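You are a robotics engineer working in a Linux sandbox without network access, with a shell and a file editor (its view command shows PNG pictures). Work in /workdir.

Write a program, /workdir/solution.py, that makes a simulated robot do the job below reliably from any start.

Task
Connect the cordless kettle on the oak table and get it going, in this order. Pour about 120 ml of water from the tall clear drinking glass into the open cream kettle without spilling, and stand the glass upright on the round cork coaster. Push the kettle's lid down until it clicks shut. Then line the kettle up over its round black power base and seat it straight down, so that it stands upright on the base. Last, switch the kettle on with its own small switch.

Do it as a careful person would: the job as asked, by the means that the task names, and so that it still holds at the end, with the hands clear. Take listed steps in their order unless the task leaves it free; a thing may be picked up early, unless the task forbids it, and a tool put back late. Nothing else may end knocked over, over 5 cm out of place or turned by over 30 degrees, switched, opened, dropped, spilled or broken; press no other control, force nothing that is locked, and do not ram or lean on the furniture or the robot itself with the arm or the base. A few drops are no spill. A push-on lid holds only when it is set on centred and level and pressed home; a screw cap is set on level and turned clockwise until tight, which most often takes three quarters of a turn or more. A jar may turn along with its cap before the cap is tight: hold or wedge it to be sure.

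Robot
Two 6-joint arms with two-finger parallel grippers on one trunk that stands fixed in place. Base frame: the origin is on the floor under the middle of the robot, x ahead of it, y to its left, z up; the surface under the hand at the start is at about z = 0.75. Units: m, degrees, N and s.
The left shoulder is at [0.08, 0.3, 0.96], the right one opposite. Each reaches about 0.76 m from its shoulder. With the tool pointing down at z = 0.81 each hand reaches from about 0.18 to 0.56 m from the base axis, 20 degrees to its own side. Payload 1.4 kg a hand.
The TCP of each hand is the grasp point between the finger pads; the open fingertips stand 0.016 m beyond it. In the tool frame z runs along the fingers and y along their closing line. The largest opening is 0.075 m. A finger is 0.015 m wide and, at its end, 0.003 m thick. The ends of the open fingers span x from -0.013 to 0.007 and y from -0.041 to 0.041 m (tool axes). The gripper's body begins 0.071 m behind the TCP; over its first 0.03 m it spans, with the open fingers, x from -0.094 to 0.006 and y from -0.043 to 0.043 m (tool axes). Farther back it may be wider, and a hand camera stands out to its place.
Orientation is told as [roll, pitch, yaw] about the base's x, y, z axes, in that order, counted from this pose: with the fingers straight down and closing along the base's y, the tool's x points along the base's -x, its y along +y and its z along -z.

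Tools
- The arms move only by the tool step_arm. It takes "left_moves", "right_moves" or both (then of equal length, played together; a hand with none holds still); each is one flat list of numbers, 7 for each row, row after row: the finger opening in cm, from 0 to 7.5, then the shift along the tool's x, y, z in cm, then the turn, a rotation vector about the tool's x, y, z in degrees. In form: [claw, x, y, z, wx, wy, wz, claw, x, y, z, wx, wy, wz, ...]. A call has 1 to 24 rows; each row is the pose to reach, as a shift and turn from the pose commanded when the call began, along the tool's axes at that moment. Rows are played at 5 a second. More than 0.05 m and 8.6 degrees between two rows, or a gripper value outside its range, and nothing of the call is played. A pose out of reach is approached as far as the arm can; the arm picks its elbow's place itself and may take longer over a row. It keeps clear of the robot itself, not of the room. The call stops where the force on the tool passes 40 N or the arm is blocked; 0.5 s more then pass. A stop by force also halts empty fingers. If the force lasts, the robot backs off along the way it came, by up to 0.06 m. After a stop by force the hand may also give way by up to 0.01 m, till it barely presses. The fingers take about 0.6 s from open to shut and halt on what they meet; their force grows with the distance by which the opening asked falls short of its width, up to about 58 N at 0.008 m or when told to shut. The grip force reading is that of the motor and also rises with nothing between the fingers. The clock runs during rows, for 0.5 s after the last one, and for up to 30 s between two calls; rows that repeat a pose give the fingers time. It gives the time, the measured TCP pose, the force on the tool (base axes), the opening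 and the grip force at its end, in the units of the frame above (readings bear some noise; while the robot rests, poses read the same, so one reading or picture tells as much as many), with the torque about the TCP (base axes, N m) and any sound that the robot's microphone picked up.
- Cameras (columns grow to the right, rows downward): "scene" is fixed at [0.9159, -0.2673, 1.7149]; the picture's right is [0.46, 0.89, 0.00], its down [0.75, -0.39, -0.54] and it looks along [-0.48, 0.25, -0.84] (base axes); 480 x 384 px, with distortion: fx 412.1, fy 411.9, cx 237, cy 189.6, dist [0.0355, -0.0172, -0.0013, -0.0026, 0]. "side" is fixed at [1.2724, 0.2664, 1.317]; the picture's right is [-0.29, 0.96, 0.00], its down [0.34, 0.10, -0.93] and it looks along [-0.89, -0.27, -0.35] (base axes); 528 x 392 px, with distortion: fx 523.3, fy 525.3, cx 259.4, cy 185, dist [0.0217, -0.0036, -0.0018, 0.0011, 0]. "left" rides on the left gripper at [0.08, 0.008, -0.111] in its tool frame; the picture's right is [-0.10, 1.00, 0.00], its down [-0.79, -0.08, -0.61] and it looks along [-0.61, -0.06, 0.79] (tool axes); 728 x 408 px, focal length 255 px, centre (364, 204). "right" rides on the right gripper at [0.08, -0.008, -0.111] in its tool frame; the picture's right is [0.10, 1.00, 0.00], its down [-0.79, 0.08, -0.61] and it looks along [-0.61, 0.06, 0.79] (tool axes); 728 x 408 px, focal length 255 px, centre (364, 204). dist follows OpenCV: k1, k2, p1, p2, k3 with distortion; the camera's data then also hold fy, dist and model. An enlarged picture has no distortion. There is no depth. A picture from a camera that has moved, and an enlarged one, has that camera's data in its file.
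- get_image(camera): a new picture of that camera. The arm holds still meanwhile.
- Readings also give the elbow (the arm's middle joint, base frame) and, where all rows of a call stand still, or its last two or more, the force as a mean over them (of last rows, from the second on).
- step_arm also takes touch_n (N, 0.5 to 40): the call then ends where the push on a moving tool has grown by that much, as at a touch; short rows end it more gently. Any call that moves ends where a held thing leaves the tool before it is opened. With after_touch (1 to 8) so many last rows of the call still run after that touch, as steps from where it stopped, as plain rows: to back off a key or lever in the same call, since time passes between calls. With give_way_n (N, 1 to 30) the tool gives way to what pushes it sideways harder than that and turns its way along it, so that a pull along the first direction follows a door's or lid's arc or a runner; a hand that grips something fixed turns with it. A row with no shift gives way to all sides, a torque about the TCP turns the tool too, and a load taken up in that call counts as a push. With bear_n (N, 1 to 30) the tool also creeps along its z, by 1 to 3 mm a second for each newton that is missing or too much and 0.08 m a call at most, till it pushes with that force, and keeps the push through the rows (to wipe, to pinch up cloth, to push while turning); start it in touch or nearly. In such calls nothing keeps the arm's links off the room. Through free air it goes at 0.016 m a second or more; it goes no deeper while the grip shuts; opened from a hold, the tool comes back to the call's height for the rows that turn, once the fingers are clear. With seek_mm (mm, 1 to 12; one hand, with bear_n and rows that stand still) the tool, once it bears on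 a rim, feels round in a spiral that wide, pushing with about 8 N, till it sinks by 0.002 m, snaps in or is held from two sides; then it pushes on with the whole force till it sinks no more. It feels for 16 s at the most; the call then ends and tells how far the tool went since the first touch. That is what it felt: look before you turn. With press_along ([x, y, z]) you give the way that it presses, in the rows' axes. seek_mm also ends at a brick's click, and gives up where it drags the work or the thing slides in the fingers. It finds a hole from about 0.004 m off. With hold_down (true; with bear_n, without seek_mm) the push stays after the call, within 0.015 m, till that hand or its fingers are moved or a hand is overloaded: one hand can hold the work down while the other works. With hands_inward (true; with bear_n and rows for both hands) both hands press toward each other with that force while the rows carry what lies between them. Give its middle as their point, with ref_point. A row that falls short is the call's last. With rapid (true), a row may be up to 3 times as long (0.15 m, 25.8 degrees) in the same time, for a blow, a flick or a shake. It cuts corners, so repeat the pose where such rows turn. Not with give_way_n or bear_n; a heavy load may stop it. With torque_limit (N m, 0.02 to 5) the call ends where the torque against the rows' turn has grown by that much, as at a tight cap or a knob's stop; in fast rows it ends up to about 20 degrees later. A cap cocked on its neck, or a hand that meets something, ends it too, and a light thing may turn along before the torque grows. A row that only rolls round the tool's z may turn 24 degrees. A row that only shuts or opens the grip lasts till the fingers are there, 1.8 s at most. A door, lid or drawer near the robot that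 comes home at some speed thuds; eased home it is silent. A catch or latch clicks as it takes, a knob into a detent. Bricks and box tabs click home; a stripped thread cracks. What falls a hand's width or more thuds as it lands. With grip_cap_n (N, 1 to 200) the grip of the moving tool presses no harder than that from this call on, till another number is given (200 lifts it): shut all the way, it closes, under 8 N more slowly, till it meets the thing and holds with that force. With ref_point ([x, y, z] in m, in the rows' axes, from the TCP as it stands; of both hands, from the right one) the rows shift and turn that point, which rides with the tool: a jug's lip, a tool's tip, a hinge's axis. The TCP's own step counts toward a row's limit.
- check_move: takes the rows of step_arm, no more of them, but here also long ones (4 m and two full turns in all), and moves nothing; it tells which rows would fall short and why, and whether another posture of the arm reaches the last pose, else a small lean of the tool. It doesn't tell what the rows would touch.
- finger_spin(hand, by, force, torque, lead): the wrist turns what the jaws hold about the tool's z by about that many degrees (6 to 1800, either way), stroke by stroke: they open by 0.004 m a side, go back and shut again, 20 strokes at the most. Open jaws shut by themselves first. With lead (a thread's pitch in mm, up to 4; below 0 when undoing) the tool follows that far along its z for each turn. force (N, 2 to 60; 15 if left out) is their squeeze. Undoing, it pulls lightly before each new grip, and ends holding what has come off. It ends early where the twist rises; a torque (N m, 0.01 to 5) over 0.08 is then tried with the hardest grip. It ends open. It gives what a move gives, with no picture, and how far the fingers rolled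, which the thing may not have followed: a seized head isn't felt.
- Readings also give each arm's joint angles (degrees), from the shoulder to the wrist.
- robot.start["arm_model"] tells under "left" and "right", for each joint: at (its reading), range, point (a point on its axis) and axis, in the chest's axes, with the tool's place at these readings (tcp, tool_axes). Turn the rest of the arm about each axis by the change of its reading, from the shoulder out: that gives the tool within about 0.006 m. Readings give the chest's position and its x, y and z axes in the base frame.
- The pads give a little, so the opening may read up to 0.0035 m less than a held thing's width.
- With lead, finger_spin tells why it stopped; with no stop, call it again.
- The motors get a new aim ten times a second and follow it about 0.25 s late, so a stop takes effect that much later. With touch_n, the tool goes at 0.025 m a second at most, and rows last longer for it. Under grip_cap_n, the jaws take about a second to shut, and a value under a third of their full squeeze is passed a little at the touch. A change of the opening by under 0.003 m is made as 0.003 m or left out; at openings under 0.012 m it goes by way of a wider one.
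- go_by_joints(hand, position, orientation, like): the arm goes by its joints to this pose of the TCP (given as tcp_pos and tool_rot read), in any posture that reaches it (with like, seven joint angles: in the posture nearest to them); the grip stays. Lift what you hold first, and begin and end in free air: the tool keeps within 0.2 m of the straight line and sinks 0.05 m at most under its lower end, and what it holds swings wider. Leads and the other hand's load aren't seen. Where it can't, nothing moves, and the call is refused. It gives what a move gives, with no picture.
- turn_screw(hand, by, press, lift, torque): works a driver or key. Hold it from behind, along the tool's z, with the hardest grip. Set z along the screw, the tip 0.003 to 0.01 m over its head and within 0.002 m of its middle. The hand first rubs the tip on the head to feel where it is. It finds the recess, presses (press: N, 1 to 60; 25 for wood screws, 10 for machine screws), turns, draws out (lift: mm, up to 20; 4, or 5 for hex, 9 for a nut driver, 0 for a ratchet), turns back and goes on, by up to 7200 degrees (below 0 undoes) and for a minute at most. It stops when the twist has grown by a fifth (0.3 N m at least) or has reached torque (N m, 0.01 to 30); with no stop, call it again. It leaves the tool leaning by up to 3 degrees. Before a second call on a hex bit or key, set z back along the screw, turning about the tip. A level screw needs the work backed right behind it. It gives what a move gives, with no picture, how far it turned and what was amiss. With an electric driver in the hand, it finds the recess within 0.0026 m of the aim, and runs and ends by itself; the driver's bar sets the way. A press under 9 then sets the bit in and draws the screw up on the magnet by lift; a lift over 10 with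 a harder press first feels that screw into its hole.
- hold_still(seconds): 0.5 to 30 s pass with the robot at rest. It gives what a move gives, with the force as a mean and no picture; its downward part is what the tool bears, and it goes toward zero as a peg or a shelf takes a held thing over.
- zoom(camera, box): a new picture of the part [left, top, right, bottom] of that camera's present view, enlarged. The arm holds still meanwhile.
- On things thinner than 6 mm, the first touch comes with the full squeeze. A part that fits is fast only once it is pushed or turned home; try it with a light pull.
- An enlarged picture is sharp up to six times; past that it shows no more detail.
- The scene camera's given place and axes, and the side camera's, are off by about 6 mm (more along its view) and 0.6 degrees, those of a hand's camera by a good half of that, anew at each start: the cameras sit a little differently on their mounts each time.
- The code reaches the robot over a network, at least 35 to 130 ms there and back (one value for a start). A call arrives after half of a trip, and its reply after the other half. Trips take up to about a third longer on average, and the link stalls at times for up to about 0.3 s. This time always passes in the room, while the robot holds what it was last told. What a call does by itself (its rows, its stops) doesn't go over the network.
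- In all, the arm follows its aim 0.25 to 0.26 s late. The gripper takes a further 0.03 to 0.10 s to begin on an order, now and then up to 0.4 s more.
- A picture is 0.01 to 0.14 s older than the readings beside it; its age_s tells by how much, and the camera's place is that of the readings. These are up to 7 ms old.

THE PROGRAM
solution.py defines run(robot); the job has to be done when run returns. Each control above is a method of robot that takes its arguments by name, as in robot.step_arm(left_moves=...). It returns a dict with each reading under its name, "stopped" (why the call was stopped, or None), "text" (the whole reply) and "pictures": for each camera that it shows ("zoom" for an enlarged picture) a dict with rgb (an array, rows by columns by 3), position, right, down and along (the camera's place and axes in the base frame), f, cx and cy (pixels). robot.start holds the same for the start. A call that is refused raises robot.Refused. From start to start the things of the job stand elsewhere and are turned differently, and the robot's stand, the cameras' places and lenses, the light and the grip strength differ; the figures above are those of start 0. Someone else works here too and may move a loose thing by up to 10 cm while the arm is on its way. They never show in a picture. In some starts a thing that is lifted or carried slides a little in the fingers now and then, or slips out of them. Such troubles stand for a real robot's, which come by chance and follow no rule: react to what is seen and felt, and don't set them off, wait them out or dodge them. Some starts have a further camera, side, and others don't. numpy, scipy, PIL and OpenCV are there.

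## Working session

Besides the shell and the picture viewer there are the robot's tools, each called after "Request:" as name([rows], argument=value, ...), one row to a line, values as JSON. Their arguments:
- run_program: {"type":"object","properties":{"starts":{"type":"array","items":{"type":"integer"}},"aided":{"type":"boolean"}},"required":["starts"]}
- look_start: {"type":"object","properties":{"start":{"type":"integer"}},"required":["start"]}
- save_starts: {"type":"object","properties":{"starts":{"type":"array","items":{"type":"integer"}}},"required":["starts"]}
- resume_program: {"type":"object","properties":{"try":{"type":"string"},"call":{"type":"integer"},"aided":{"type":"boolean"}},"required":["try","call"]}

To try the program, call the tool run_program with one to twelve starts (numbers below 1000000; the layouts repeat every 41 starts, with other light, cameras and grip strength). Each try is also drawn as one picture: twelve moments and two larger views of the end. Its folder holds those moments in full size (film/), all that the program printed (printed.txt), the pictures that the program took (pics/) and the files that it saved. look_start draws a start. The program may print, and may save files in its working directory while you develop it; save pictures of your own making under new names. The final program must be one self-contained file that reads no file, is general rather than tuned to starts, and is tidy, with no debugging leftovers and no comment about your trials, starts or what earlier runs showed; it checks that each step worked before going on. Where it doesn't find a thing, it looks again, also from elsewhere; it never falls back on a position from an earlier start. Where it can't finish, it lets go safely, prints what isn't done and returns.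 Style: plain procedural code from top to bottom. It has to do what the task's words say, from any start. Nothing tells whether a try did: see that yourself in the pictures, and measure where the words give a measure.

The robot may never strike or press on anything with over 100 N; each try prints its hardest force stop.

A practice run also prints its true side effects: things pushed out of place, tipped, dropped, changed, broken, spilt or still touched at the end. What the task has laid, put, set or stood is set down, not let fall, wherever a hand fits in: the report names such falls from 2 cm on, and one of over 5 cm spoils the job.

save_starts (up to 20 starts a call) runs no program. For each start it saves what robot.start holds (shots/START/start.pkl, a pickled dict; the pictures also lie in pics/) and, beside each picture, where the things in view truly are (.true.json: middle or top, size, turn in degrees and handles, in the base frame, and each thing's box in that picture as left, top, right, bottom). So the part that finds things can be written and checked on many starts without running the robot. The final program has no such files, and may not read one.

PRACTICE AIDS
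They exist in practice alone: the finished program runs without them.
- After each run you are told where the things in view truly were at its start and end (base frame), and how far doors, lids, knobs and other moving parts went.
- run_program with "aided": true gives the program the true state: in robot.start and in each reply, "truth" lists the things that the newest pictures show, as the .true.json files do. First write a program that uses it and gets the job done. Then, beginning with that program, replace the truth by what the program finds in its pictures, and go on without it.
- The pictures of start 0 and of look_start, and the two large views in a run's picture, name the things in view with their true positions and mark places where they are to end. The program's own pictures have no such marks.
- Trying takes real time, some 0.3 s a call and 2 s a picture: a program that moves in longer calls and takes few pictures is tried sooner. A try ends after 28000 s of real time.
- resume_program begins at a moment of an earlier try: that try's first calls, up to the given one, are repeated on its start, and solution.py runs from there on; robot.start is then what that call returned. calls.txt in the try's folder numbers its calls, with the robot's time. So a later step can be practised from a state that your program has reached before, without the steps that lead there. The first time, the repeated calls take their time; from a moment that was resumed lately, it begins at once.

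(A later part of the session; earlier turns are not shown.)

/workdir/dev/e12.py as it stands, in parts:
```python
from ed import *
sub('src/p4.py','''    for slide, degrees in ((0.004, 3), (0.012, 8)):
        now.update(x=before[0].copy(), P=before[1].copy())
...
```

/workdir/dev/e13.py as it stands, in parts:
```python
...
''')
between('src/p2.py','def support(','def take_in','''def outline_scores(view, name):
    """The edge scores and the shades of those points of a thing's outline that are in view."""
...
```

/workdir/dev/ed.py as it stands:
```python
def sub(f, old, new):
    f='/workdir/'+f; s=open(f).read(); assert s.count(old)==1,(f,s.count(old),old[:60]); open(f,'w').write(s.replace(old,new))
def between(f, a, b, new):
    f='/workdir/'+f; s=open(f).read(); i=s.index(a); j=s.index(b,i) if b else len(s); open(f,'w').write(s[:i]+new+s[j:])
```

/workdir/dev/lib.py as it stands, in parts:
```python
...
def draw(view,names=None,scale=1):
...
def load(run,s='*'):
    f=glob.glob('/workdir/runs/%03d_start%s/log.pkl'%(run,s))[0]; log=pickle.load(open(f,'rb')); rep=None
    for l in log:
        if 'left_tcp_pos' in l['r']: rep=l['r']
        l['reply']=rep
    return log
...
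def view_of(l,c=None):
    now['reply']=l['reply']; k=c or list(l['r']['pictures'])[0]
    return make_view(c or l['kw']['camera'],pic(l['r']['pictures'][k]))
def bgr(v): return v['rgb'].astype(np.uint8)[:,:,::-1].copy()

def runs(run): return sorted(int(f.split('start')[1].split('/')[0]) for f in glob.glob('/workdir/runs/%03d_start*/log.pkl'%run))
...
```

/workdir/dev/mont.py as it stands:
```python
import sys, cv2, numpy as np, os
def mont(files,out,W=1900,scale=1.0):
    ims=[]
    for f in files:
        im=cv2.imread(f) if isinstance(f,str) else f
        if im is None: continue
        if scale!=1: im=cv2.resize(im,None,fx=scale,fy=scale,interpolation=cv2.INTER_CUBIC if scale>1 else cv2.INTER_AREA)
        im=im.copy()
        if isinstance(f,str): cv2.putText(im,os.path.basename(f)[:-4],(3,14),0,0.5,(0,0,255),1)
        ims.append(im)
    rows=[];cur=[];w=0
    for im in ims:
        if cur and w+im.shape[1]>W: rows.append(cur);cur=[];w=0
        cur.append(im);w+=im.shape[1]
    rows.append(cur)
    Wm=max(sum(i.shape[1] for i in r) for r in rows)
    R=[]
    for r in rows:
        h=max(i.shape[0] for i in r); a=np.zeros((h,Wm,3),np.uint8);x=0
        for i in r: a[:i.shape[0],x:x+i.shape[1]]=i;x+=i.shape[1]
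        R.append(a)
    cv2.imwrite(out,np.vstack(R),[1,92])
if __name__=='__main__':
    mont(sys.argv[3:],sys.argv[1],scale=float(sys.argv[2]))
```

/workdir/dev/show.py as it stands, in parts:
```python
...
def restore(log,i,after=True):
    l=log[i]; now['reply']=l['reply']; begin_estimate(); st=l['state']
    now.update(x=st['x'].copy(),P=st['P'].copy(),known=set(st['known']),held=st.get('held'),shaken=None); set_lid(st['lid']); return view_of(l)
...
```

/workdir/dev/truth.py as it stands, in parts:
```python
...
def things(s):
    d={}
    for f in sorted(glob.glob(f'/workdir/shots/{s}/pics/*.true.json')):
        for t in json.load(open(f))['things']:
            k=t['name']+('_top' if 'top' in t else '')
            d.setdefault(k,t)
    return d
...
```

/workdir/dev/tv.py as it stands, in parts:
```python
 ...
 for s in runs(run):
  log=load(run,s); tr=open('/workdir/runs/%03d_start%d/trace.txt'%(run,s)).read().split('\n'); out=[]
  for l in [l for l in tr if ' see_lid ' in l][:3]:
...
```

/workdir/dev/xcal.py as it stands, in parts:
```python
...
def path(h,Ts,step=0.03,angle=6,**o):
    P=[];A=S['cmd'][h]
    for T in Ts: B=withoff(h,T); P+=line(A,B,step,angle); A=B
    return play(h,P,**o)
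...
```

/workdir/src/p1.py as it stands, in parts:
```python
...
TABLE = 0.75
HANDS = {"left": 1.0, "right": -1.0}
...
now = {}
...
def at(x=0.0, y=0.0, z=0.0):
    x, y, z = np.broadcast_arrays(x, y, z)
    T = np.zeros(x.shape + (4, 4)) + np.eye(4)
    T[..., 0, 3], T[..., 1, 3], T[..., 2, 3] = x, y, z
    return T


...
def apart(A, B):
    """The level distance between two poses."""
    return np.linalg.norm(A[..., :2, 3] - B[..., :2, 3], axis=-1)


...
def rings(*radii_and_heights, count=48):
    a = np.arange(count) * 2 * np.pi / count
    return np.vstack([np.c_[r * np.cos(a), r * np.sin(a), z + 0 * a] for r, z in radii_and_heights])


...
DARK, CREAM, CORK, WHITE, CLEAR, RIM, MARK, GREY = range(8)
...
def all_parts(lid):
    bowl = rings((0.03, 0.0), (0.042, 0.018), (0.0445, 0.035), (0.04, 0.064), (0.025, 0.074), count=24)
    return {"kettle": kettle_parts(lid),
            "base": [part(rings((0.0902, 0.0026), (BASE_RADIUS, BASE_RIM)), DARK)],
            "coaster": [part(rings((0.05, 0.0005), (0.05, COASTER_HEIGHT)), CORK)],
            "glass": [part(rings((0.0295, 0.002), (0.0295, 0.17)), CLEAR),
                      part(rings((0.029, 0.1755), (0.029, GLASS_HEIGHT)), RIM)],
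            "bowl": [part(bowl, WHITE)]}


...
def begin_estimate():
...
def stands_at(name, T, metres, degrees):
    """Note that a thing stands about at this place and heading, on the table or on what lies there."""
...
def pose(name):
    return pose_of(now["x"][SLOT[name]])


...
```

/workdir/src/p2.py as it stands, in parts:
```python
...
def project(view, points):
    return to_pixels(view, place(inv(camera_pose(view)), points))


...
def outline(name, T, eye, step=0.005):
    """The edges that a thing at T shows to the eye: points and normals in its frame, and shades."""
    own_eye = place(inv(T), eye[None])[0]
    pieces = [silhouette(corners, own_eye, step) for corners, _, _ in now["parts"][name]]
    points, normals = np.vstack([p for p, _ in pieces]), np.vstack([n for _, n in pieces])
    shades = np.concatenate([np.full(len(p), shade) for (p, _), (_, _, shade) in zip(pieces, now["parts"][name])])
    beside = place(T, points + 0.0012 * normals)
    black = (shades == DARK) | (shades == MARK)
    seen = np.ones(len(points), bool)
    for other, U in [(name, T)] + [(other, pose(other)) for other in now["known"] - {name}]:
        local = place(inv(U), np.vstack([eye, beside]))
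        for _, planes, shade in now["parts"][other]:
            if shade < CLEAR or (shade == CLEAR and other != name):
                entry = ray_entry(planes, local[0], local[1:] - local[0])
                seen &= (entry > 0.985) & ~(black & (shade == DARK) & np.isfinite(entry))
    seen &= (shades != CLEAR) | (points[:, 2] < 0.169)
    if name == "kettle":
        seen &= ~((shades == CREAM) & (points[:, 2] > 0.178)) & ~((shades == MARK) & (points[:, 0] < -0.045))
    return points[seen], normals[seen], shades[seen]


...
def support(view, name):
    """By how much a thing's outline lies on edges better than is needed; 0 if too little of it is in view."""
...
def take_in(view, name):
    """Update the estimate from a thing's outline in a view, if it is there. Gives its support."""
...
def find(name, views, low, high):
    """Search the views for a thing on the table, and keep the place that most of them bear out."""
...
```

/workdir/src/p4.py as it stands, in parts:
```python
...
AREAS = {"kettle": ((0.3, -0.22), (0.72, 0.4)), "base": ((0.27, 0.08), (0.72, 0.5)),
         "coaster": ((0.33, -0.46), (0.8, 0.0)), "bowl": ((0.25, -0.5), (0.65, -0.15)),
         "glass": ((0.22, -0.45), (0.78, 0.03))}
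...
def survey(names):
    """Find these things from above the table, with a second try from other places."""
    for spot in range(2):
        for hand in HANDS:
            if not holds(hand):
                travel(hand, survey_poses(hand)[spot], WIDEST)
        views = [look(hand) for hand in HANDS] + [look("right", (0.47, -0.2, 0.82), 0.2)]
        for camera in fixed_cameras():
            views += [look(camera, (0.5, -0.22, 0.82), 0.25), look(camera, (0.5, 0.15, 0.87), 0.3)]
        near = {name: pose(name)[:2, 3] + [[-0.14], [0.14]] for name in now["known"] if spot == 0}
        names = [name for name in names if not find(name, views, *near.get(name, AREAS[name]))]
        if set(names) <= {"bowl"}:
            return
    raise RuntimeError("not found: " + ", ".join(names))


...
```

View /workdir/runs/027_start28/film.png

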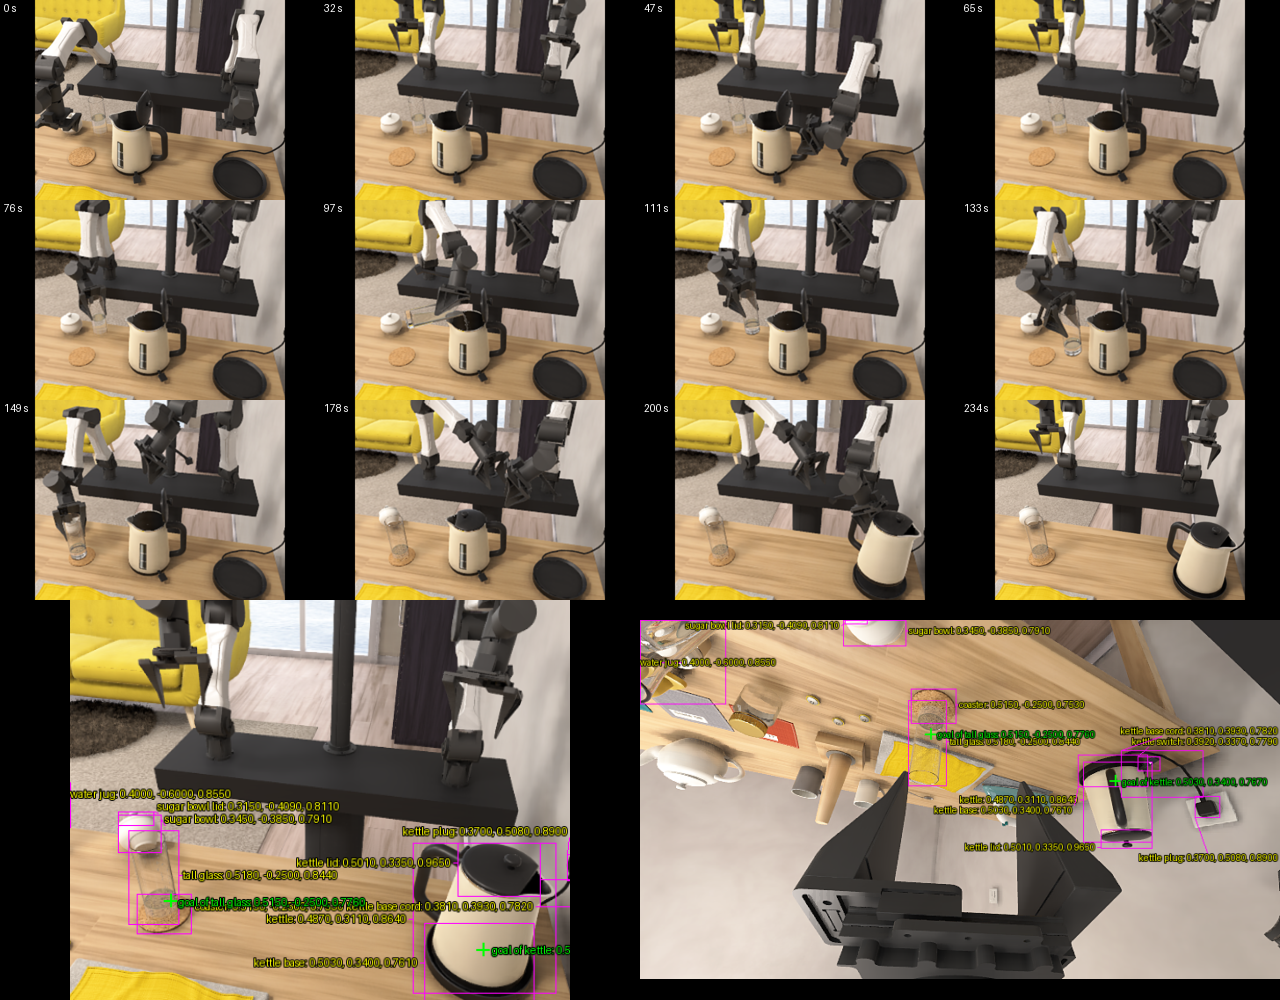

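```bash
cd /workdir/runs; grep -H 'find bowl' 02[127]_start*/trace.txt | cut -c1-170 | sed 's/trace.txt//; s/est.*| true//' ; cd ../dev; cat show.py; cat truth.py; python - <<'E'
from truth import things
for n in range(40):
    t=things(n); b=t.get('sugar bowl'); 
    print(n, b and b['centre'], t['kettle plug']['centre'] if 'kettle plug' in t else None, end=' | ')
print(things(0)['sugar bowl'], things(0)['sugar bowl lid'])
E
```

```text
021_start0/:#17 14s find bowl True si:-0.00 le:0.16 ri:0.62 ri:0.60 sc:0.65 sc:0.00 si:0.01 si:-0.00  err [-1. -5.] foot
021_start1/:#17 14s find bowl True si:0.00 si:0.00 si:0.00 le:0.00 ri:0.00 ri:0.00 sc:0.00 sc:0.00  err [-6.  0.] foot 0
021_start10/:#17 14s find bowl True sc:0.54 sc:0.00 le:0.14 ri:0.65 ri:0.65 si:0.08 si:0.00  err [-3.  2.] foot 0.750 y9
021_start11/:#17 15s find bowl True sc:0.63 sc:0.00 le:0.20 ri:0.55 ri:0.21 si:0.05 si:0.03  err [-4. -3.] foot 0.750 y9
021_start12/:#17 15s find bowl True si:0.00 le:0.08 ri:0.63 ri:0.64 sc:0.70 sc:0.00 si:-0.05 si:0.00  err [-3.  2.] foot
021_start19/:#17 14s find bowl True si:0.00 le:0.05 ri:0.70 ri:0.68 sc:0.71 sc:0.00 si:0.05 si:0.00  err [ 4. -0.] foot 
021_start3/:#17 14s find bowl True sc:0.66 sc:0.00 le:0.16 ri:0.65 ri:0.66 si:0.24 si:0.00  err [1. 1.] foot 0.750 y90 t
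021_start5/:#17 14s find bowl True si:0.00 le:0.17 ri:0.60 ri:0.63 sc:0.00 sc:0.00 si:-0.02 si:0.00  err [ 1. -0.] foot 
022_start13/:#17 14s find bowl True si:0.00 le:-0.02 ri:0.59 ri:0.51 sc:0.24 sc:0.07 si:-0.05 si:0.00  err [8. 1.] foot
022_start14/:#17 14s find bowl True sc:0.68 sc:0.00 le:0.04 ri:0.62 ri:0.58 si:0.34 si:0.36  err [ 2. -5.] foot 0.750 y9
022_start15/:#17 14s find bowl True sc:0.57 sc:0.00 le:0.07 ri:0.61 ri:0.56 si:0.70 si:0.00  err [-0.  1.] foot 0.750 y
022_start16/:#17 14s find bowl True si:0.00 le:-0.00 ri:0.66 ri:0.67 sc:0.26 sc:0.00 si:0.19 si:0.00  err [-4.  1.] foo
022_start19/:#17 15s find bowl True si:0.00 si:0.16 si:0.00 le:-0.14 ri:-0.51 ri:-0.49 sc:-0.49 sc:0.00  err [4. 1.] foo
022_start20/:#17 14s find bowl True sc:0.71 sc:0.00 le:0.11 ri:0.57 ri:0.53 si:0.02 si:0.00  err [-3.  3.] foot 0.750 y
022_start22/:#17 14s find bowl True si:-0.04 le:0.16 ri:0.67 ri:0.63 sc:0.39 sc:0.00 si:-0.04 si:-0.04  err [-2.  5.] f
022_start25/:#17 14s find bowl True sc:0.72 sc:0.00 le:0.14 ri:0.63 ri:0.65 si:0.41 si:0.55  err [ 0. -2.] foot 0.750 y9
022_start26/:#17 14s find bowl True si:0.00 le:0.08 ri:0.63 ri:0.63 sc:0.57 sc:0.00 si:-0.09 si:0.00  err [-4. -2.] foot
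022_start31/:#17 15s find bowl True si:0.00 le:0.09 ri:0.54 ri:0.47 sc:0.00 sc:0.00 si:-0.05 si:0.00  err [ 9. -6.] foot
022_start32/:#17 15s find bowl True sc:0.71 sc:0.00 le:0.10 ri:0.61 ri:0.55 si:0.22 si:0.00  err [-2. -3.] foot 0.750 y9
022_start38/:#17 14s find bowl True sc:0.69 sc:0.00 le:0.20 ri:0.67 ri:0.68 si:0.00 si:0.00  err [-9. -1.] foot 0.750 y9
027_start17/:#17 14s find bowl True si:-0.03 le:0.07 ri:0.61 ri:0.50 sc:0.27 sc:0.31 si:-0.00 si:-0.03  err [ 0. -3.] f
027_start18/:#17 14s find bowl True si:0.00 le:-0.01 ri:0.59 ri:0.61 sc:0.51 sc:0.00 si:-0.02 si:0.00  err [-0. -2.] fo
027_start2/:#17 14s find bowl True sc:0.42 sc:0.43 le:0.01 ri:0.61 ri:0.51 si:0.11 si:0.00  err [-2. -1.] foot 0.750 y9
027_start20/:#17 15s find bowl True sc:0.71 sc:0.00 le:0.11 ri:0.58 ri:0.50 si:0.02 si:0.00  err [-3.  3.] foot 0.750 y
027_start21/:#17 14s find bowl True si:-0.08 le:0.14 ri:0.64 ri:0.63 sc:0.70 sc:0.00 si:-0.06 si:-0.08  err [ 2. -5.] fo
027_start23/:#17 14s find bowl True si:0.00 si:0.30 si:0.00 le:-0.47 ri:0.00 ri:0.00 sc:-0.24 sc:0.00  err [-2. -2.] foo
027_start24/:#17 14s find bowl True si:-0.14 le:0.18 ri:0.68 ri:0.68 sc:0.25 sc:0.00 si:-0.01 si:-0.13  err [-1. -6.] f
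027_start26/:#17 14s find bowl True si:0.00 le:0.09 ri:0.63 ri:0.63 sc:0.58 sc:0.00 si:-0.09 si:0.00  err [-4. -2.] foot
027_start27/:#17 15s find bowl True sc:0.53 sc:0.52 le:0.17 ri:0.59 ri:0.49 si:0.09 si:0.00  err [2. 3.] foot 0.750 y90
027_start28/:#17 15s find bowl False si:0.00 le:0.04 ri:0.00 ri:0.00 sc:0.05 sc:0.00 si:-0.06 si:0.00 
027_start29/:#17 14s find bowl True si:-0.02 le:0.09 ri:0.64 ri:0.64 sc:0.48 sc:0.45 si:0.00 si:-0.02  err [ 0. -1.] foo
027_start30/:#17 14s find bowl True sc:0.71 sc:0.00 le:0.14 ri:0.43 ri:0.39 si:0.26 si:0.19  err [-1.  2.] foot 0.750 y9
from lib import *
def restore(log,i,after=True):
    l=log[i]; now['reply']=l['reply']; begin_estimate(); st=l['state']
    now.update(x=st['x'].copy(),P=st['P'].copy(),known=set(st['known']),held=st.get('held'),shaken=None); set_lid(st['lid']); return view_of(l)
def shot(log,i,names,w=480,fit=True,plain=False):
    v=restore(log,i); m=[take_in(v,n) if fit else support(v,n) for n in names if n in now['known']]
    im=bgr(v) if plain else draw(v,[n for n in names if n in now['known']]); im=cv2.resize(im,None,fx=w/im.shape[1],fy=w/im.shape[1],interpolation=cv2.INTER_AREA)
    cv2.putText(im,'#%d %s %s'%(i,v['camera'],np.round(m,2)),(4,14),0,0.5,(0,255,255),1); return im
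if __name__=='__main__':
    ims=[]
    for a in sys.argv[2:]:
        r,s,names,calls=a.split(':'); log=load(int(r),s)
        ims+=[shot(log,int(i),[n for n in names.split(',') if n],int(sys.argv[1]),plain=not names) for i in calls.split(',')]
    mont(ims,'../v/a.jpg')
import pickle, json, glob, numpy as np
def things(s):
    d={}
    for f in sorted(glob.glob(f'/workdir/shots/{s}/pics/*.true.json')):
        for t in json.load(open(f))['things']:
            k=t['name']+('_top' if 'top' in t else '')
            d.setdefault(k,t)
    return d
def start(s): return pickle.load(open(f'/workdir/shots/{s}/start.pkl','rb'))
0 [0.43, -0.36, 0.782] [0.42, 0.508, 0.89] | 1 [0.33, -0.41, 0.782] [0.32, 0.458, 0.89] | 2 [0.38, -0.41, 0.782] [0.37, 0.458, 0.89] | 3 [0.43, -0.31, 0.782] [0.42, 0.558, 0.89] | 4 [0.48, -0.36, 0.782] [0.47, 0.508, 0.89] | 5 [0.53, -0.41, 0.782] [0.52, 0.458, 0.89] | 6 [0.48, -0.36, 0.782] [0.47, 0.508, 0.89] | 7 [0.33, -0.36, 0.782] [0.32, 0.508, 0.89] | 8 [0.43, -0.31, 0.782] [0.42, 0.558, 0.89] | 9 [0.43, -0.41, 0.782] [0.42, 0.458, 0.89] | 10 [0.48, -0.36, 0.782] [0.47, 0.508, 0.89] | 11 [0.43, -0.41, 0.782] [0.42, 0.458, 0.89] | 12 [0.43, -0.41, 0.782] [0.42, 0.458, 0.89] | 13 [0.53, -0.41, 0.782] [0.52, 0.458, 0.89] | 14 [0.43, -0.31, 0.782] [0.42, 0.558, 0.89] | 15 [0.43, -0.41, 0.782] [0.42, 0.458, 0.89] | 16 [0.33, -0.31, 0.782] [0.32, 0.558, 0.89] | 17 [0.38, -0.36, 0.782] None | 18 [0.53, -0.41, 0.782] [0.52, 0.458, 0.89] | 19 [0.38, -0.36, 0.782] [0.37, 0.508, 0.89] | 20 [0.53, -0.41, 0.782] [0.52, 0.458, 0.89] | 21 [0.43, -0.41, 0.782] [0.42, 0.458, 0.89] | 22 [0.38, -0.36, 0.782] [0.37, 0.508, 0.89] | 23 [0.38, -0.36, 0.782] [0.37, 0.508, 0.89] | 24 [0.38, -0.31, 0.782] [0.37, 0.558, 0.89] | 25 [0.48, -0.36, 0.782] [0.47, 0.508, 0.89] |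 26 [0.43, -0.41, 0.782] [0.42, 0.458, 0.89] | 27 [0.38, -0.36, 0.782] [0.37, 0.508, 0.89] | 28 [0.38, -0.36, 0.782] [0.37, 0.508, 0.89] | 29 [0.38, -0.36, 0.782] None | 30 [0.38, -0.31, 0.782] [0.37, 0.558, 0.89] | 31 [0.53, -0.41, 0.782] [0.52, 0.458, 0.89] | 32 [0.43, -0.41, 0.782] [0.42, 0.458, 0.89] | 33 [0.38, -0.36, 0.782] [0.37, 0.508, 0.89] | 34 [0.38, -0.36, 0.782] [0.37, 0.508, 0.89] | 35 [0.43, -0.31, 0.782] [0.42, 0.558, 0.89] | 36 [0.43, -0.31, 0.782] [0.42, 0.558, 0.89] | 37 [0.48, -0.36, 0.782] [0.47, 0.508, 0.89] | 38 [0.43, -0.31, 0.782] [0.42, 0.558, 0.89] | 39 [0.38, -0.31, 0.782] [0.37, 0.558, 0.89] | {'name': 'sugar bowl', 'centre': [0.43, -0.36, 0.782], 'size': [0.089, 0.089, 0.065], 'yaw': 90.0, 'tilt': 0, 'foot_top_z': [0.75, 0.815]} {'name': 'sugar bowl lid', 'centre': [0.43, -0.36, 0.826], 'size': [0.078, 0.078, 0.036], 'yaw': 90.0, 'tilt': 0, 'foot_top_z': [0.808, 0.844], 'handles': [[0.43, -0.36, 0.84]]}
```

```bash
cd /workdir/dev; python - <<'E'
from lib import *
log=load(27,28)
print([(i,l['name'],l['kw'].get('camera')) for i,l in enumerate(log[:19]) if l['r'].get('pictures')])
E
python show.py 420 27:28::12,13,14,16
```

```text
[(0, 'start', None), (11, 'get_image', 'left'), (12, 'get_image', 'right'), (13, 'zoom', 'right'), (14, 'zoom', 'scene'), (15, 'zoom', 'scene'), (16, 'zoom', 'side'), (17, 'zoom', 'side'), (18, 'zoom', 'left')]
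```

View /workdir/v/a.jpg

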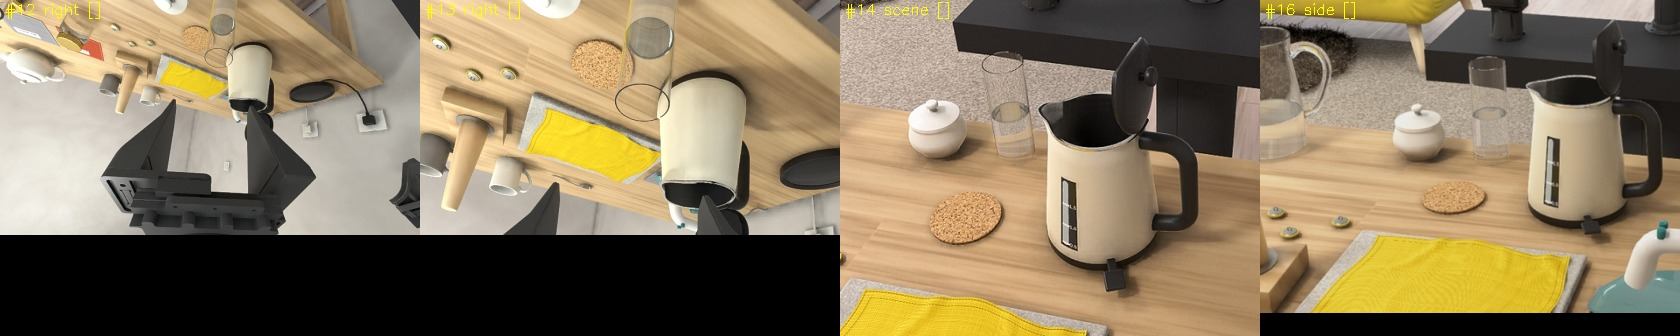

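```bash
cd /workdir/dev; cat > ty.py <<'E'
from show import *
ims=[]
for r,s in ((27,28),(27,23),(21,5),(22,31),(27,24),(22,13)):
    log=load(r,s); t=log[0]['truth']['sugar bowl']
    for i in (14,16):
        v=view_of(log[i]) if 0 else None
        now['reply']=log[i]['reply']; begin_estimate(); st=log[18]['state']; now.update(x=st['x'].copy(),P=st['P'].copy(),known=set(st['known'])-{'bowl'},shaken=None); v=view_of(log[i])
        g=log[0]['truth']['tall glass']['centre']; d=pose('glass')[:2,3]-g[:2]
        stands_at('bowl',at(*(t['centre'][:2]+d),TABLE),0.004,0); m=take_in(v,'bowl')
        c=project(v,(pose('bowl')@at(z=0.04))[None,:3,3])[0].astype(int); im=draw(v,['bowl'],2); im=np.pad(im,((200,200),(200,200),(0,0)))[2*c[1]+80:2*c[1]+320,2*c[0]+80:2*c[0]+320].copy()
        lg=np.log(v['rgb']+20); w=(lg[...,0]-lg[...,2]); 
        print(r,s,i,'%.2f'%m,'warmth bowl',np.round([w[c[1]+k,c[0]] for k in (-15,0,10,20)],2),'table %.2f'%w[min(c[1]+70,w.shape[0]-1),c[0]])
        ims.append(im)
cv2.imwrite('../v/a.jpg',np.vstack([np.hstack(ims[:6]),np.hstack(ims[6:])]))
E
python ty.py
```

```text
27 28 14 0.02 warmth bowl [0.09 0.09 0.17 0.18] table 0.40
27 28 16 -0.08 warmth bowl [0.05 0.18 0.17 0.28] table 0.47
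27 23 14 0.67 warmth bowl [ 0.06 -0.01 -0.01  0.05] table 0.38
27 23 16 0.09 warmth bowl [0.01 0.08 0.08 0.14] table 0.40Traceback (most recent call last):
  File "/workdir/dev/ty.py", line 12, in <module>
    print(r,s,i,'%.2f'%m,'warmth bowl',np.round([w[c[1]+k,c[0]] for k in (-15,0,10,20)],2),'table %.2f'%w[min(c[1]+70,w.shape[0]-1),c[0]])
                                                 ~^^^^^^^^^^^^^
IndexError: index 399 is out of bounds for axis 0 with size 384
```

View /workdir/v/a.jpg

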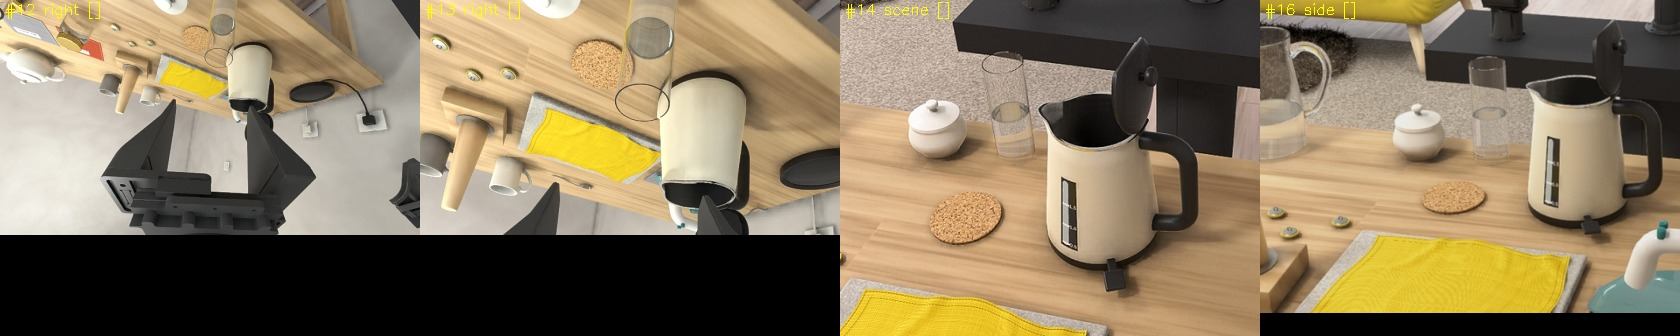

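```bash
cd /workdir/dev; sed -i "s/np.round(\[w\[c\[1\]+k,c\[0\]\] for k in (-15,0,10,20)\],2),'table %.2f'%w\[min(c\[1\]+70,w.shape\[0\]-1),c\[0\]\]/c/; s/((27,28),(27,23),(21,5),(22,31),(27,24),(22,13))/((27,28),(27,23),(22,19),(27,17),(27,24),(22,13))/" ty.py; python ty.py 2>&1 | tail -14
```

```text
27 28 14 0.02 warmth bowl [111 147]
27 28 16 -0.08 warmth bowl [199 169]
27 23 14 0.67 warmth bowl [104 205]
27 23 16 0.09 warmth bowl [145 197]
22 19 14 0.71 warmth bowl [129 272]
22 19 16 0.08 warmth bowl [151 204]
27 17 14 0.27 warmth bowl [135 151]
27 17 16 -0.00 warmth bowl [161 228]
27 24 14 0.27 warmth bowl [142 175]
27 24 16 -0.00 warmth bowl [246 169]
22 13 14 0.22 warmth bowl [103 181]
22 13 16 -0.06 warmth bowl [115 232]
```

View /workdir/v/a.jpg

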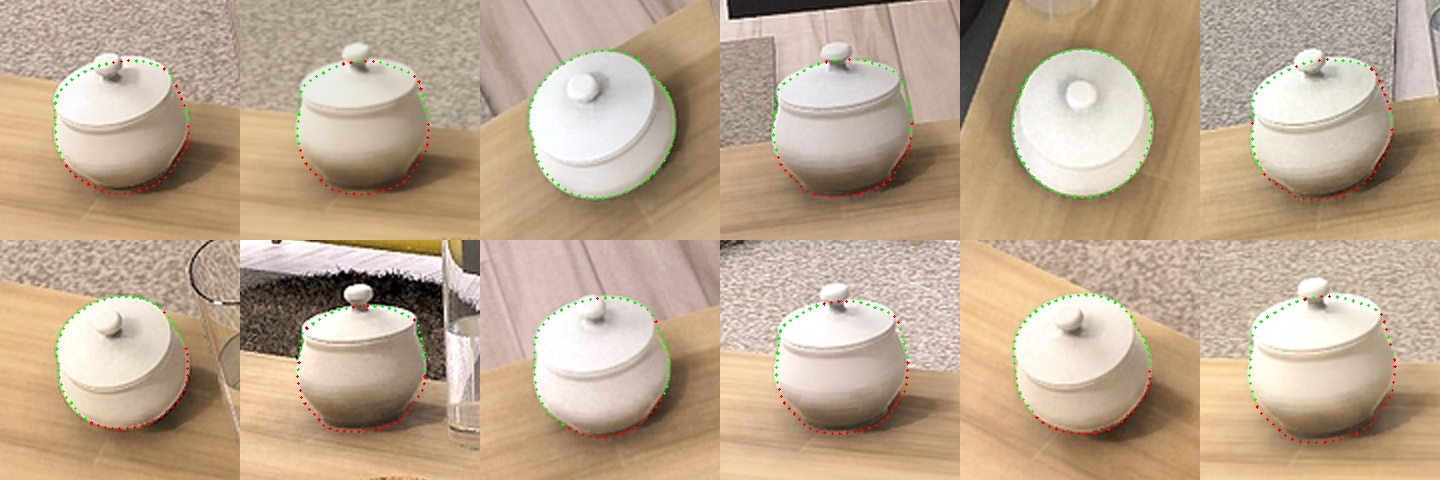

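```bash
cd /workdir/dev; cat > e14.py <<'E'
from ed import *
sub('src/p1.py','''    bowl = rings((0.03, 0.0), (0.042, 0.018), (0.0445, 0.035), (0.04, 0.064), (0.025, 0.074), count=24)
''','''    bowl = rings((0.025, 0.0), (0.041, 0.017), (0.0445, 0.032), (0.0425, 0.046), (0.039, 0.064), (0.018, 0.075))
''')
sub('src/p2.py','''    if name == "kettle":
        seen &= ~((shades == CREAM)''','''    seen &= (shades != WHITE) | (points[:, 2] > 0.024)
    if name == "kettle":
        seen &= ~((shades == CREAM)''')
sub('src/p4.py','''        if set(names) <= {"bowl"}:
            return
    raise RuntimeError("not found: " + ", ".join(names))
''','''        if not names:
            break
    if set(names) - {"bowl"}:
        raise RuntimeError("not found: " + ", ".join(names))
''')
E
python e14.py; python ty.py 2>&1 | tail -14
cat > tz.py <<'E'
from show import *
for r in map(int,sys.argv[1:]):
  for s in runs(r):
    log=load(r,s); t=log[0]['truth'].get('sugar bowl') or log[17]['truth']['sugar bowl']; out=[]
    idx=[i for i,l in enumerate(log[:18]) if i and l['r'].get('pictures')]
    for keep in (idx,[i for i in idx if log[i]['kw']['camera']!='right'],[i for i in idx if log[i]['kw']['camera'] in('scene','left')]):
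        now['reply']=log[idx[0]]['reply']; begin_estimate(); st=log[18]['state']; now.update(x=st['x'].copy(),P=st['P'].copy(),known=set(st['known'])-{'bowl','glass'},shaken=None)
        V=[view_of(log[i]) for i in keep]; ok=find('bowl',V,*AREAS['bowl'])
        out.append('%s %3.0f %.2f'%(ok,1000*np.linalg.norm(pose('bowl')[:2,3]-t['centre'][:2]),sum(max(support(v,'bowl'),0) for v in V) if ok else 0))
    print(r,s,' | '.join(out),flush=True)
E
export OMP_NUM_THREADS=1 OPENBLAS_NUM_THREADS=1; (python tz.py 27 > o1.txt 2>&1 & python tz.py 22 21 > o2.txt 2>&1; wait); cat o1.txt o2.txt | tail -34
```

```text
27 28 14 0.35 warmth bowl [111 147]
27 28 16 0.23 warmth bowl [199 169]
27 23 14 0.68 warmth bowl [104 205]
27 23 16 0.36 warmth bowl [145 197]
22 19 14 0.73 warmth bowl [129 272]
22 19 16 0.38 warmth bowl [151 205]
27 17 14 0.55 warmth bowl [135 151]
27 17 16 0.38 warmth bowl [161 228]
27 24 14 0.55 warmth bowl [142 176]
27 24 16 0.30 warmth bowl [246 169]
22 13 14 0.61 warmth bowl [103 181]
22 13 16 0.23 warmth bowl [115 232]
27 2 True   1 3.01 | True   2 1.77 | True   2 1.45
27 17 True   3 3.25 | True   4 2.15 | True   4 1.41
27 18 True   2 2.34 | True   2 1.15 | True   2 0.79
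27 20 True   4 2.29 | True   5 1.22 | True   4 0.86
27 21 True   5 2.72 | True   5 1.58 | True   4 1.02
27 23 True   4 2.41 | True   4 1.15 | True   4 0.84
27 24 True   6 2.68 | True   7 1.40 | True   6 0.86
27 26 True   5 2.38 | True   6 1.14 | True   6 0.91
27 27 True   4 3.24 | True   4 2.12 | True   3 1.70
27 28 True   8 0.89 | True   8 0.89 | True   8 0.63
27 29 True   1 2.07 | True   2 1.47 | True   2 0.82
27 30 True   3 2.46 | True   4 1.51 | True   4 1.05
22 13 True   8 2.12 | True   7 1.06 | True   7 0.78
22 14 True   5 3.17 | True   4 1.94 | True   5 0.98
22 15 True   1 2.82 | True   1 1.61 | True   1 0.90
22 16 True   4 2.61 | True   5 1.32 | True   5 0.84
22 19 True   5 2.61 | True   5 1.24 | True   5 0.92
22 20 True   4 2.32 | True   5 1.26 | True   4 0.89
22 22 True   6 2.83 | True   7 1.60 | True   8 0.96
22 25 True   2 3.15 | True   1 1.95 | True   2 0.90
22 26 True   5 2.35 | True   6 1.14 | True   6 0.91
22 31 True   5 1.40 | True   4 0.59 | True   2 0.25
22 32 True   3 2.31 | True   3 1.56 | True   2 0.72
22 38 True   9 2.75 | True  10 1.36 | True  10 1.01
21 0 True   6 2.70 | True   7 1.49 | True   7 1.05
21 1 True   7 1.52 | True   7 1.52 | True   7 1.53
21 3 True   1 2.84 | True   2 1.50 | True   1 0.96
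21 5 True   1 1.79 | True   2 0.63 | True   4 0.24
21 10 True   4 2.44 | True   4 1.15 | True   4 0.88
21 11 True   4 2.48 | True   5 1.64 | True   5 0.97
21 12 True   4 2.38 | True   5 1.12 | True   6 0.86
21 19 True   5 2.60 | True   4 1.23 | True   5 0.90
```

```bash
cd /workdir/dev; cat > u1.py <<'E'
from lib import *
for r in (21,22,27):
  for s in runs(r):
    log=load(r,s); out=[]
    for i,l in enumerate(log):
        if l['name']=='step_arm' and 'left_moves' in l['kw'] and l['kw']['left_moves'][0]==0 and 0.015<log[i-1]['reply']['left_grip_width']<0.0215 and len(l['kw']['left_moves'])>=7*12 and l['truth']['kettle lid']['centre'][2]<1.0 and log[i-1]['truth']['kettle']['foot_top_z'][0]>0.76:
            rows=np.reshape(l['kw']['left_moves'],(-1,7)); d=np.diff(np.vstack([np.zeros(7),rows]),axis=0)
            out.append('#%d F%.1f w%.4f rows %d step %.1f cm %.1f deg %s'%(i,log[i-1]['reply']['left_gripper_force'],log[i-1]['reply']['left_grip_width'],len(rows),np.linalg.norm(d[:,1:4],axis=1).max(),np.linalg.norm(d[:,4:],axis=1).max(),'SLIP' if l['r']['stopped'] else ''))
    print(r,s,' | '.join(out[:3]))
E
python u1.py; python - <<'E'
import sys; sys.path.insert(0,'/workdir/dev')
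from lib import *
for s,i in ((17,137),(21,138),(24,169)):
    log=load(27,s)
    for l in log[i-1:i+3]:
        t=l['truth']['kettle']; print(s,l['name'],l['reply']['time'],l['reply']['left_grip_width'],l['reply']['left_gripper_force'],t['centre'],t['foot_top_z'],t['tilt'],t['yaw'],t['n'],np.round(l['reply']['left_tcp_pos'],3))
E
```

```text
21 0 #141 F57.9 w0.0201 rows 15 step 0.7 cm 1.5 deg 
21 1 #163 F55.6 w0.0202 rows 15 step 0.7 cm 1.5 deg 
21 3 #169 F58.9 w0.0200 rows 15 step 0.7 cm 1.6 deg 
21 5 #156 F57.8 w0.0201 rows 18 step 0.7 cm 1.3 deg 
21 10 #141 F60.1 w0.0200 rows 17 step 0.7 cm 1.4 deg 
21 11 #142 F50.6 w0.0202 rows 15 step 0.7 cm 1.6 deg 
21 12 #131 F57.5 w0.0202 rows 17 step 0.7 cm 1.4 deg 
21 19 #174 F60.1 w0.0200 rows 16 step 0.7 cm 1.6 deg 
22 13 #143 F54.0 w0.0202 rows 17 step 0.7 cm 1.3 deg 
22 14 #175 F54.3 w0.0202 rows 23 step 2.1 cm 7.9 deg  | #185 F55.2 w0.0204 rows 16 step 0.7 cm 1.5 deg  | #201 F55.3 w0.0204 rows 16 step 0.7 cm 1.5 deg 
22 15 #145 F52.2 w0.0203 rows 15 step 0.7 cm 1.5 deg 
22 16 #160 F54.1 w0.0202 rows 15 step 0.7 cm 1.5 deg 
22 19 #155 F59.5 w0.0200 rows 16 step 0.7 cm 1.6 deg 
22 20 
22 22 #129 F53.0 w0.0202 rows 15 step 0.7 cm 1.5 deg 
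22 25 #153 F58.3 w0.0202 rows 16 step 0.7 cm 1.5 deg 
22 26 #119 F55.7 w0.0202 rows 22 step 0.7 cm 1.2 deg  | #223 F55.9 w0.0202 rows 22 step 0.7 cm 1.3 deg 
22 31 #122 F49.7 w0.0201 rows 18 step 0.7 cm 1.4 deg 
22 32 #160 F49.9 w0.0202 rows 17 step 0.7 cm 1.4 deg 
22 38 #176 F57.6 w0.0202 rows 15 step 0.7 cm 1.5 deg 
27 2 #139 F59.3 w0.0201 rows 15 step 0.7 cm 1.6 deg 
27 17 #137 F56.4 w0.0202 rows 19 step 2.1 cm 7.9 deg SLIP | #170 F56.4 w0.0202 rows 19 step 2.1 cm 7.8 deg  | #185 F56.4 w0.0207 rows 15 step 0.7 cm 1.7 deg 
27 18 #163 F51.3 w0.0201 rows 21 step 4.0 cm 8.0 deg SLIP | #206 F50.8 w0.0205 rows 18 step 0.7 cm 1.3 deg 
27 20 #177 F50.6 w0.0201 rows 17 step 0.7 cm 1.4 deg  | #193 F49.9 w0.0201 rows 18 step 0.7 cm 1.4 deg  | #204 F50.1 w0.0201 rows 15 step 0.6 cm 1.4 deg 
27 21 #138 F52.3 w0.0200 rows 21 step 1.8 cm 7.7 deg SLIP | #181 F53.3 w0.0205 rows 17 step 0.7 cm 1.4 deg 
27 23 #127 F58.7 w0.0202 rows 16 step 0.7 cm 1.4 deg 
27 24 #169 F57.3 w0.0202 rows 22 step 2.3 cm 8.0 deg SLIP | #228 F56.7 w0.0204 rows 16 step 0.7 cm 1.5 deg 
27 26 #166 F56.2 w0.0202 rows 15 step 0.7 cm 1.5 deg 
27 27 #163 F52.3 w0.0200 rows 16 step 0.7 cm 1.4 deg 
27 28 #141 F57.5 w0.0201 rows 17 step 0.7 cm 1.5 deg 
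27 29 #156 F50.7 w0.0200 rows 18 step 0.7 cm 1.4 deg 
27 30 #155 F57.6 w0.0203 rows 15 step 0.7 cm 1.6 deg 
17 zoom 213.9 0.0202 56.4 [0.474, 0.055, 0.871] [0.768, 0.974] 2 100.0 136 [0.468 0.095 0.913]
17 step_arm 216.7 0.0 43.0 [0.473, 0.063, 0.848] [0.75, 0.946] 0 100.0 137 [0.46  0.094 1.02 ]
17 go_by_joints 217.4 0.0 42.9 [0.473, 0.063, 0.848] [0.75, 0.946] 0 100.0 138 [0.461 0.094 1.02 ]
17 step_arm 218.7 0.0 42.6 [0.473, 0.063, 0.848] [0.75, 0.946] 0 100.0 139 [0.461 0.095 1.02 ]
21 zoom 208.3 0.02 52.3 [0.459, 0.026, 0.871] [0.768, 0.973] 2 92.0 137 [0.456 0.072 0.911]
21 step_arm 211.9 0.0 40.9 [0.441, 0.109, 0.85] [0.749, 0.951] 1 120.0 138 [0.45  0.11  1.043]
21 go_by_joints 212.8 0.0 40.8 [0.441, 0.109, 0.85] [0.749, 0.951] 1 120.0 139 [0.45  0.11  1.043]
21 step_arm 214.1 0.0 41.0 [0.441, 0.109, 0.85] [0.749, 0.951] 1 120.0 140 [0.45  0.11  1.043]
24 zoom 257.6 0.0202 57.3 [0.474, 0.037, 0.872] [0.769, 0.974] 2 94.0 168 [0.471 0.078 0.916]
24 step_arm 261.2 0.0 43.0 [0.438, 0.127, 0.848] [0.75, 0.946] 0 125.0 169 [0.445 0.145 1.05 ]
24 go_by_joints 262.1 0.0 43.1 [0.438, 0.127, 0.848] [0.75, 0.946] 0 125.0 170 [0.445 0.145 1.05 ]
24 step_arm 263.2 0.0 43.0 [0.438, 0.127, 0.848] [0.75, 0.946] 0 125.0 171 [0.445 0.145 1.05 ]
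```

```bash
cd /workdir/dev; cat > u2.py <<'E'
from lib import *
n=0
for f in sorted(glob.glob('/workdir/runs/0[12]*_start*/log.pkl')):
    try: log=pickle.load(open(f,'rb'))
    except Exception as e: continue
    if not isinstance(log,list) or len(log)<30 or 'truth' not in log[0]: continue
    n+=1; rep=None; reps=[]
    for l in log:
        if 'left_tcp_pos' in l['r']: rep=l['r']
        reps.append(rep)
    for name in ('tall glass','kettle','coaster','kettle base','sugar bowl'):
        prev=None
        for i,l in enumerate(log):
            t=l['truth'].get(name)
            if not t: continue
            if prev and np.linalg.norm(np.array(t['centre'])-prev['centre'])>0.008:
                d=min(np.linalg.norm(np.array(reps[j][h+'_tcp_pos'])-c) for h in HANDS for j in range(prev['n'],i+1) for c in (t['centre'],prev['centre']))
                if d>0.13 or name in('coaster','kettle base'): print(f[14:-8],name,i,prev['centre'],t['centre'],'hand %.2f'%d)
            prev=t
print(n)
E
python u2.py | tail -20
```

```text
Traceback (most recent call last):
  File "/workdir/dev/u2.py", line 17, in <module>
    d=min(np.linalg.norm(np.array(reps[j][h+'_tcp_pos'])-c) for h in HANDS for j in range(prev['n'],i+1) for c in (t['centre'],prev['centre']))
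  File "/workdir/dev/u2.py", line 17, in <genexpr>
    d=min(np.linalg.norm(np.array(reps[j][h+'_tcp_pos'])-c) for h in HANDS for j in range(prev['n'],i+1) for c in (t['centre'],prev['centre']))
                                                                                          ~~~~^^^^^
KeyError: 'n'
```

```bash
cd /workdir/dev; sed -i "s/range(prev\['n'\],i+1)/range(prev.get('n',i-1),i+1)/" u2.py; python u2.py | tail -20
```

```text
010_start0 kettle 25 [0.491, 0.035, 0.848] [0.505, 0.027, 0.848] hand 0.13
012_start0 kettle 72 [0.406, 0.34, 0.868] [0.398, 0.342, 0.871] hand 0.13
018_start0 coaster 48 [0.619, -0.216, 0.754] [0.637, -0.215, 0.753] hand 0.15
018_start5 kettle 178 [0.587, 0.255, 0.864] [0.194, 0.277, 0.086] hand 0.13
018_start5 kettle 179 [0.194, 0.277, 0.086] [0.177, 0.31, 0.084] hand 1.00
027_start28 sugar bowl 97 [0.38, -0.36, 0.782] [0.364, -0.381, 0.793] hand 0.14
027_start28 sugar bowl 100 [0.364, -0.381, 0.793] [0.345, -0.386, 0.791] hand 0.13
48
```

```bash
cd /workdir/dev; cat > u3.py <<'E'
from show import *
ims=[]
for r,s in ((27,20),(21,0),(22,14),(22,25),(22,31),(21,3)):
    log=load(r,s)
    c=[i for i,l in enumerate(log) if l['name']=='zoom' and l['kw']['camera']=='right' and l['state']['lid']==0 and l['state']['held'] is None]
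    best=None
    for i in c:
        v=restore(log,i); u=project(v,pose('base')[None,:3,3])[0]; d=np.linalg.norm(u-v['centre']-[0,0])
        if np.linalg.norm(project(v,pose('base')[None,:3,3])[0]-np.array(v['rgb'].shape[1::-1])/2)<60 and apart(pose('kettle'),pose('base'))>0.1: best=i
    v=restore(log,best); im=(255*(bgr(v)/255.)**0.6).astype(np.uint8)[::-1,::-1]; ims.append(cv2.resize(im,None,fx=0.72,fy=0.72,interpolation=cv2.INTER_AREA))
    t=log[-1]['truth']; k=t['kettle']; print(r,s,best,'tilt',k['tilt'],'foot',k['foot_top_z'],'base',t['kettle base']['centre'],t['kettle base']['yaw'],log[0]['truth'].get('kettle base cord'))
cv2.imwrite('../v/a.jpg',np.vstack([np.hstack(ims[:3]),np.hstack(ims[3:])]))
E
python u3.py 2>&1 | tail | cut -c1-400
```

```text
Traceback (most recent call last):
  File "/workdir/dev/u3.py", line 10, in <module>
    v=restore(log,best); im=(255*(bgr(v)/255.)**0.6).astype(np.uint8)[::-1,::-1]; ims.append(cv2.resize(im,None,fx=0.72,fy=0.72,interpolation=cv2.INTER_AREA))
  File "/workdir/dev/show.py", line 3, in restore
    l=log[i]; now['reply']=l['reply']; begin_estimate(); st=l['state']
      ~~~^^^
TypeError: list indices must be integers or slices, not NoneType
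```

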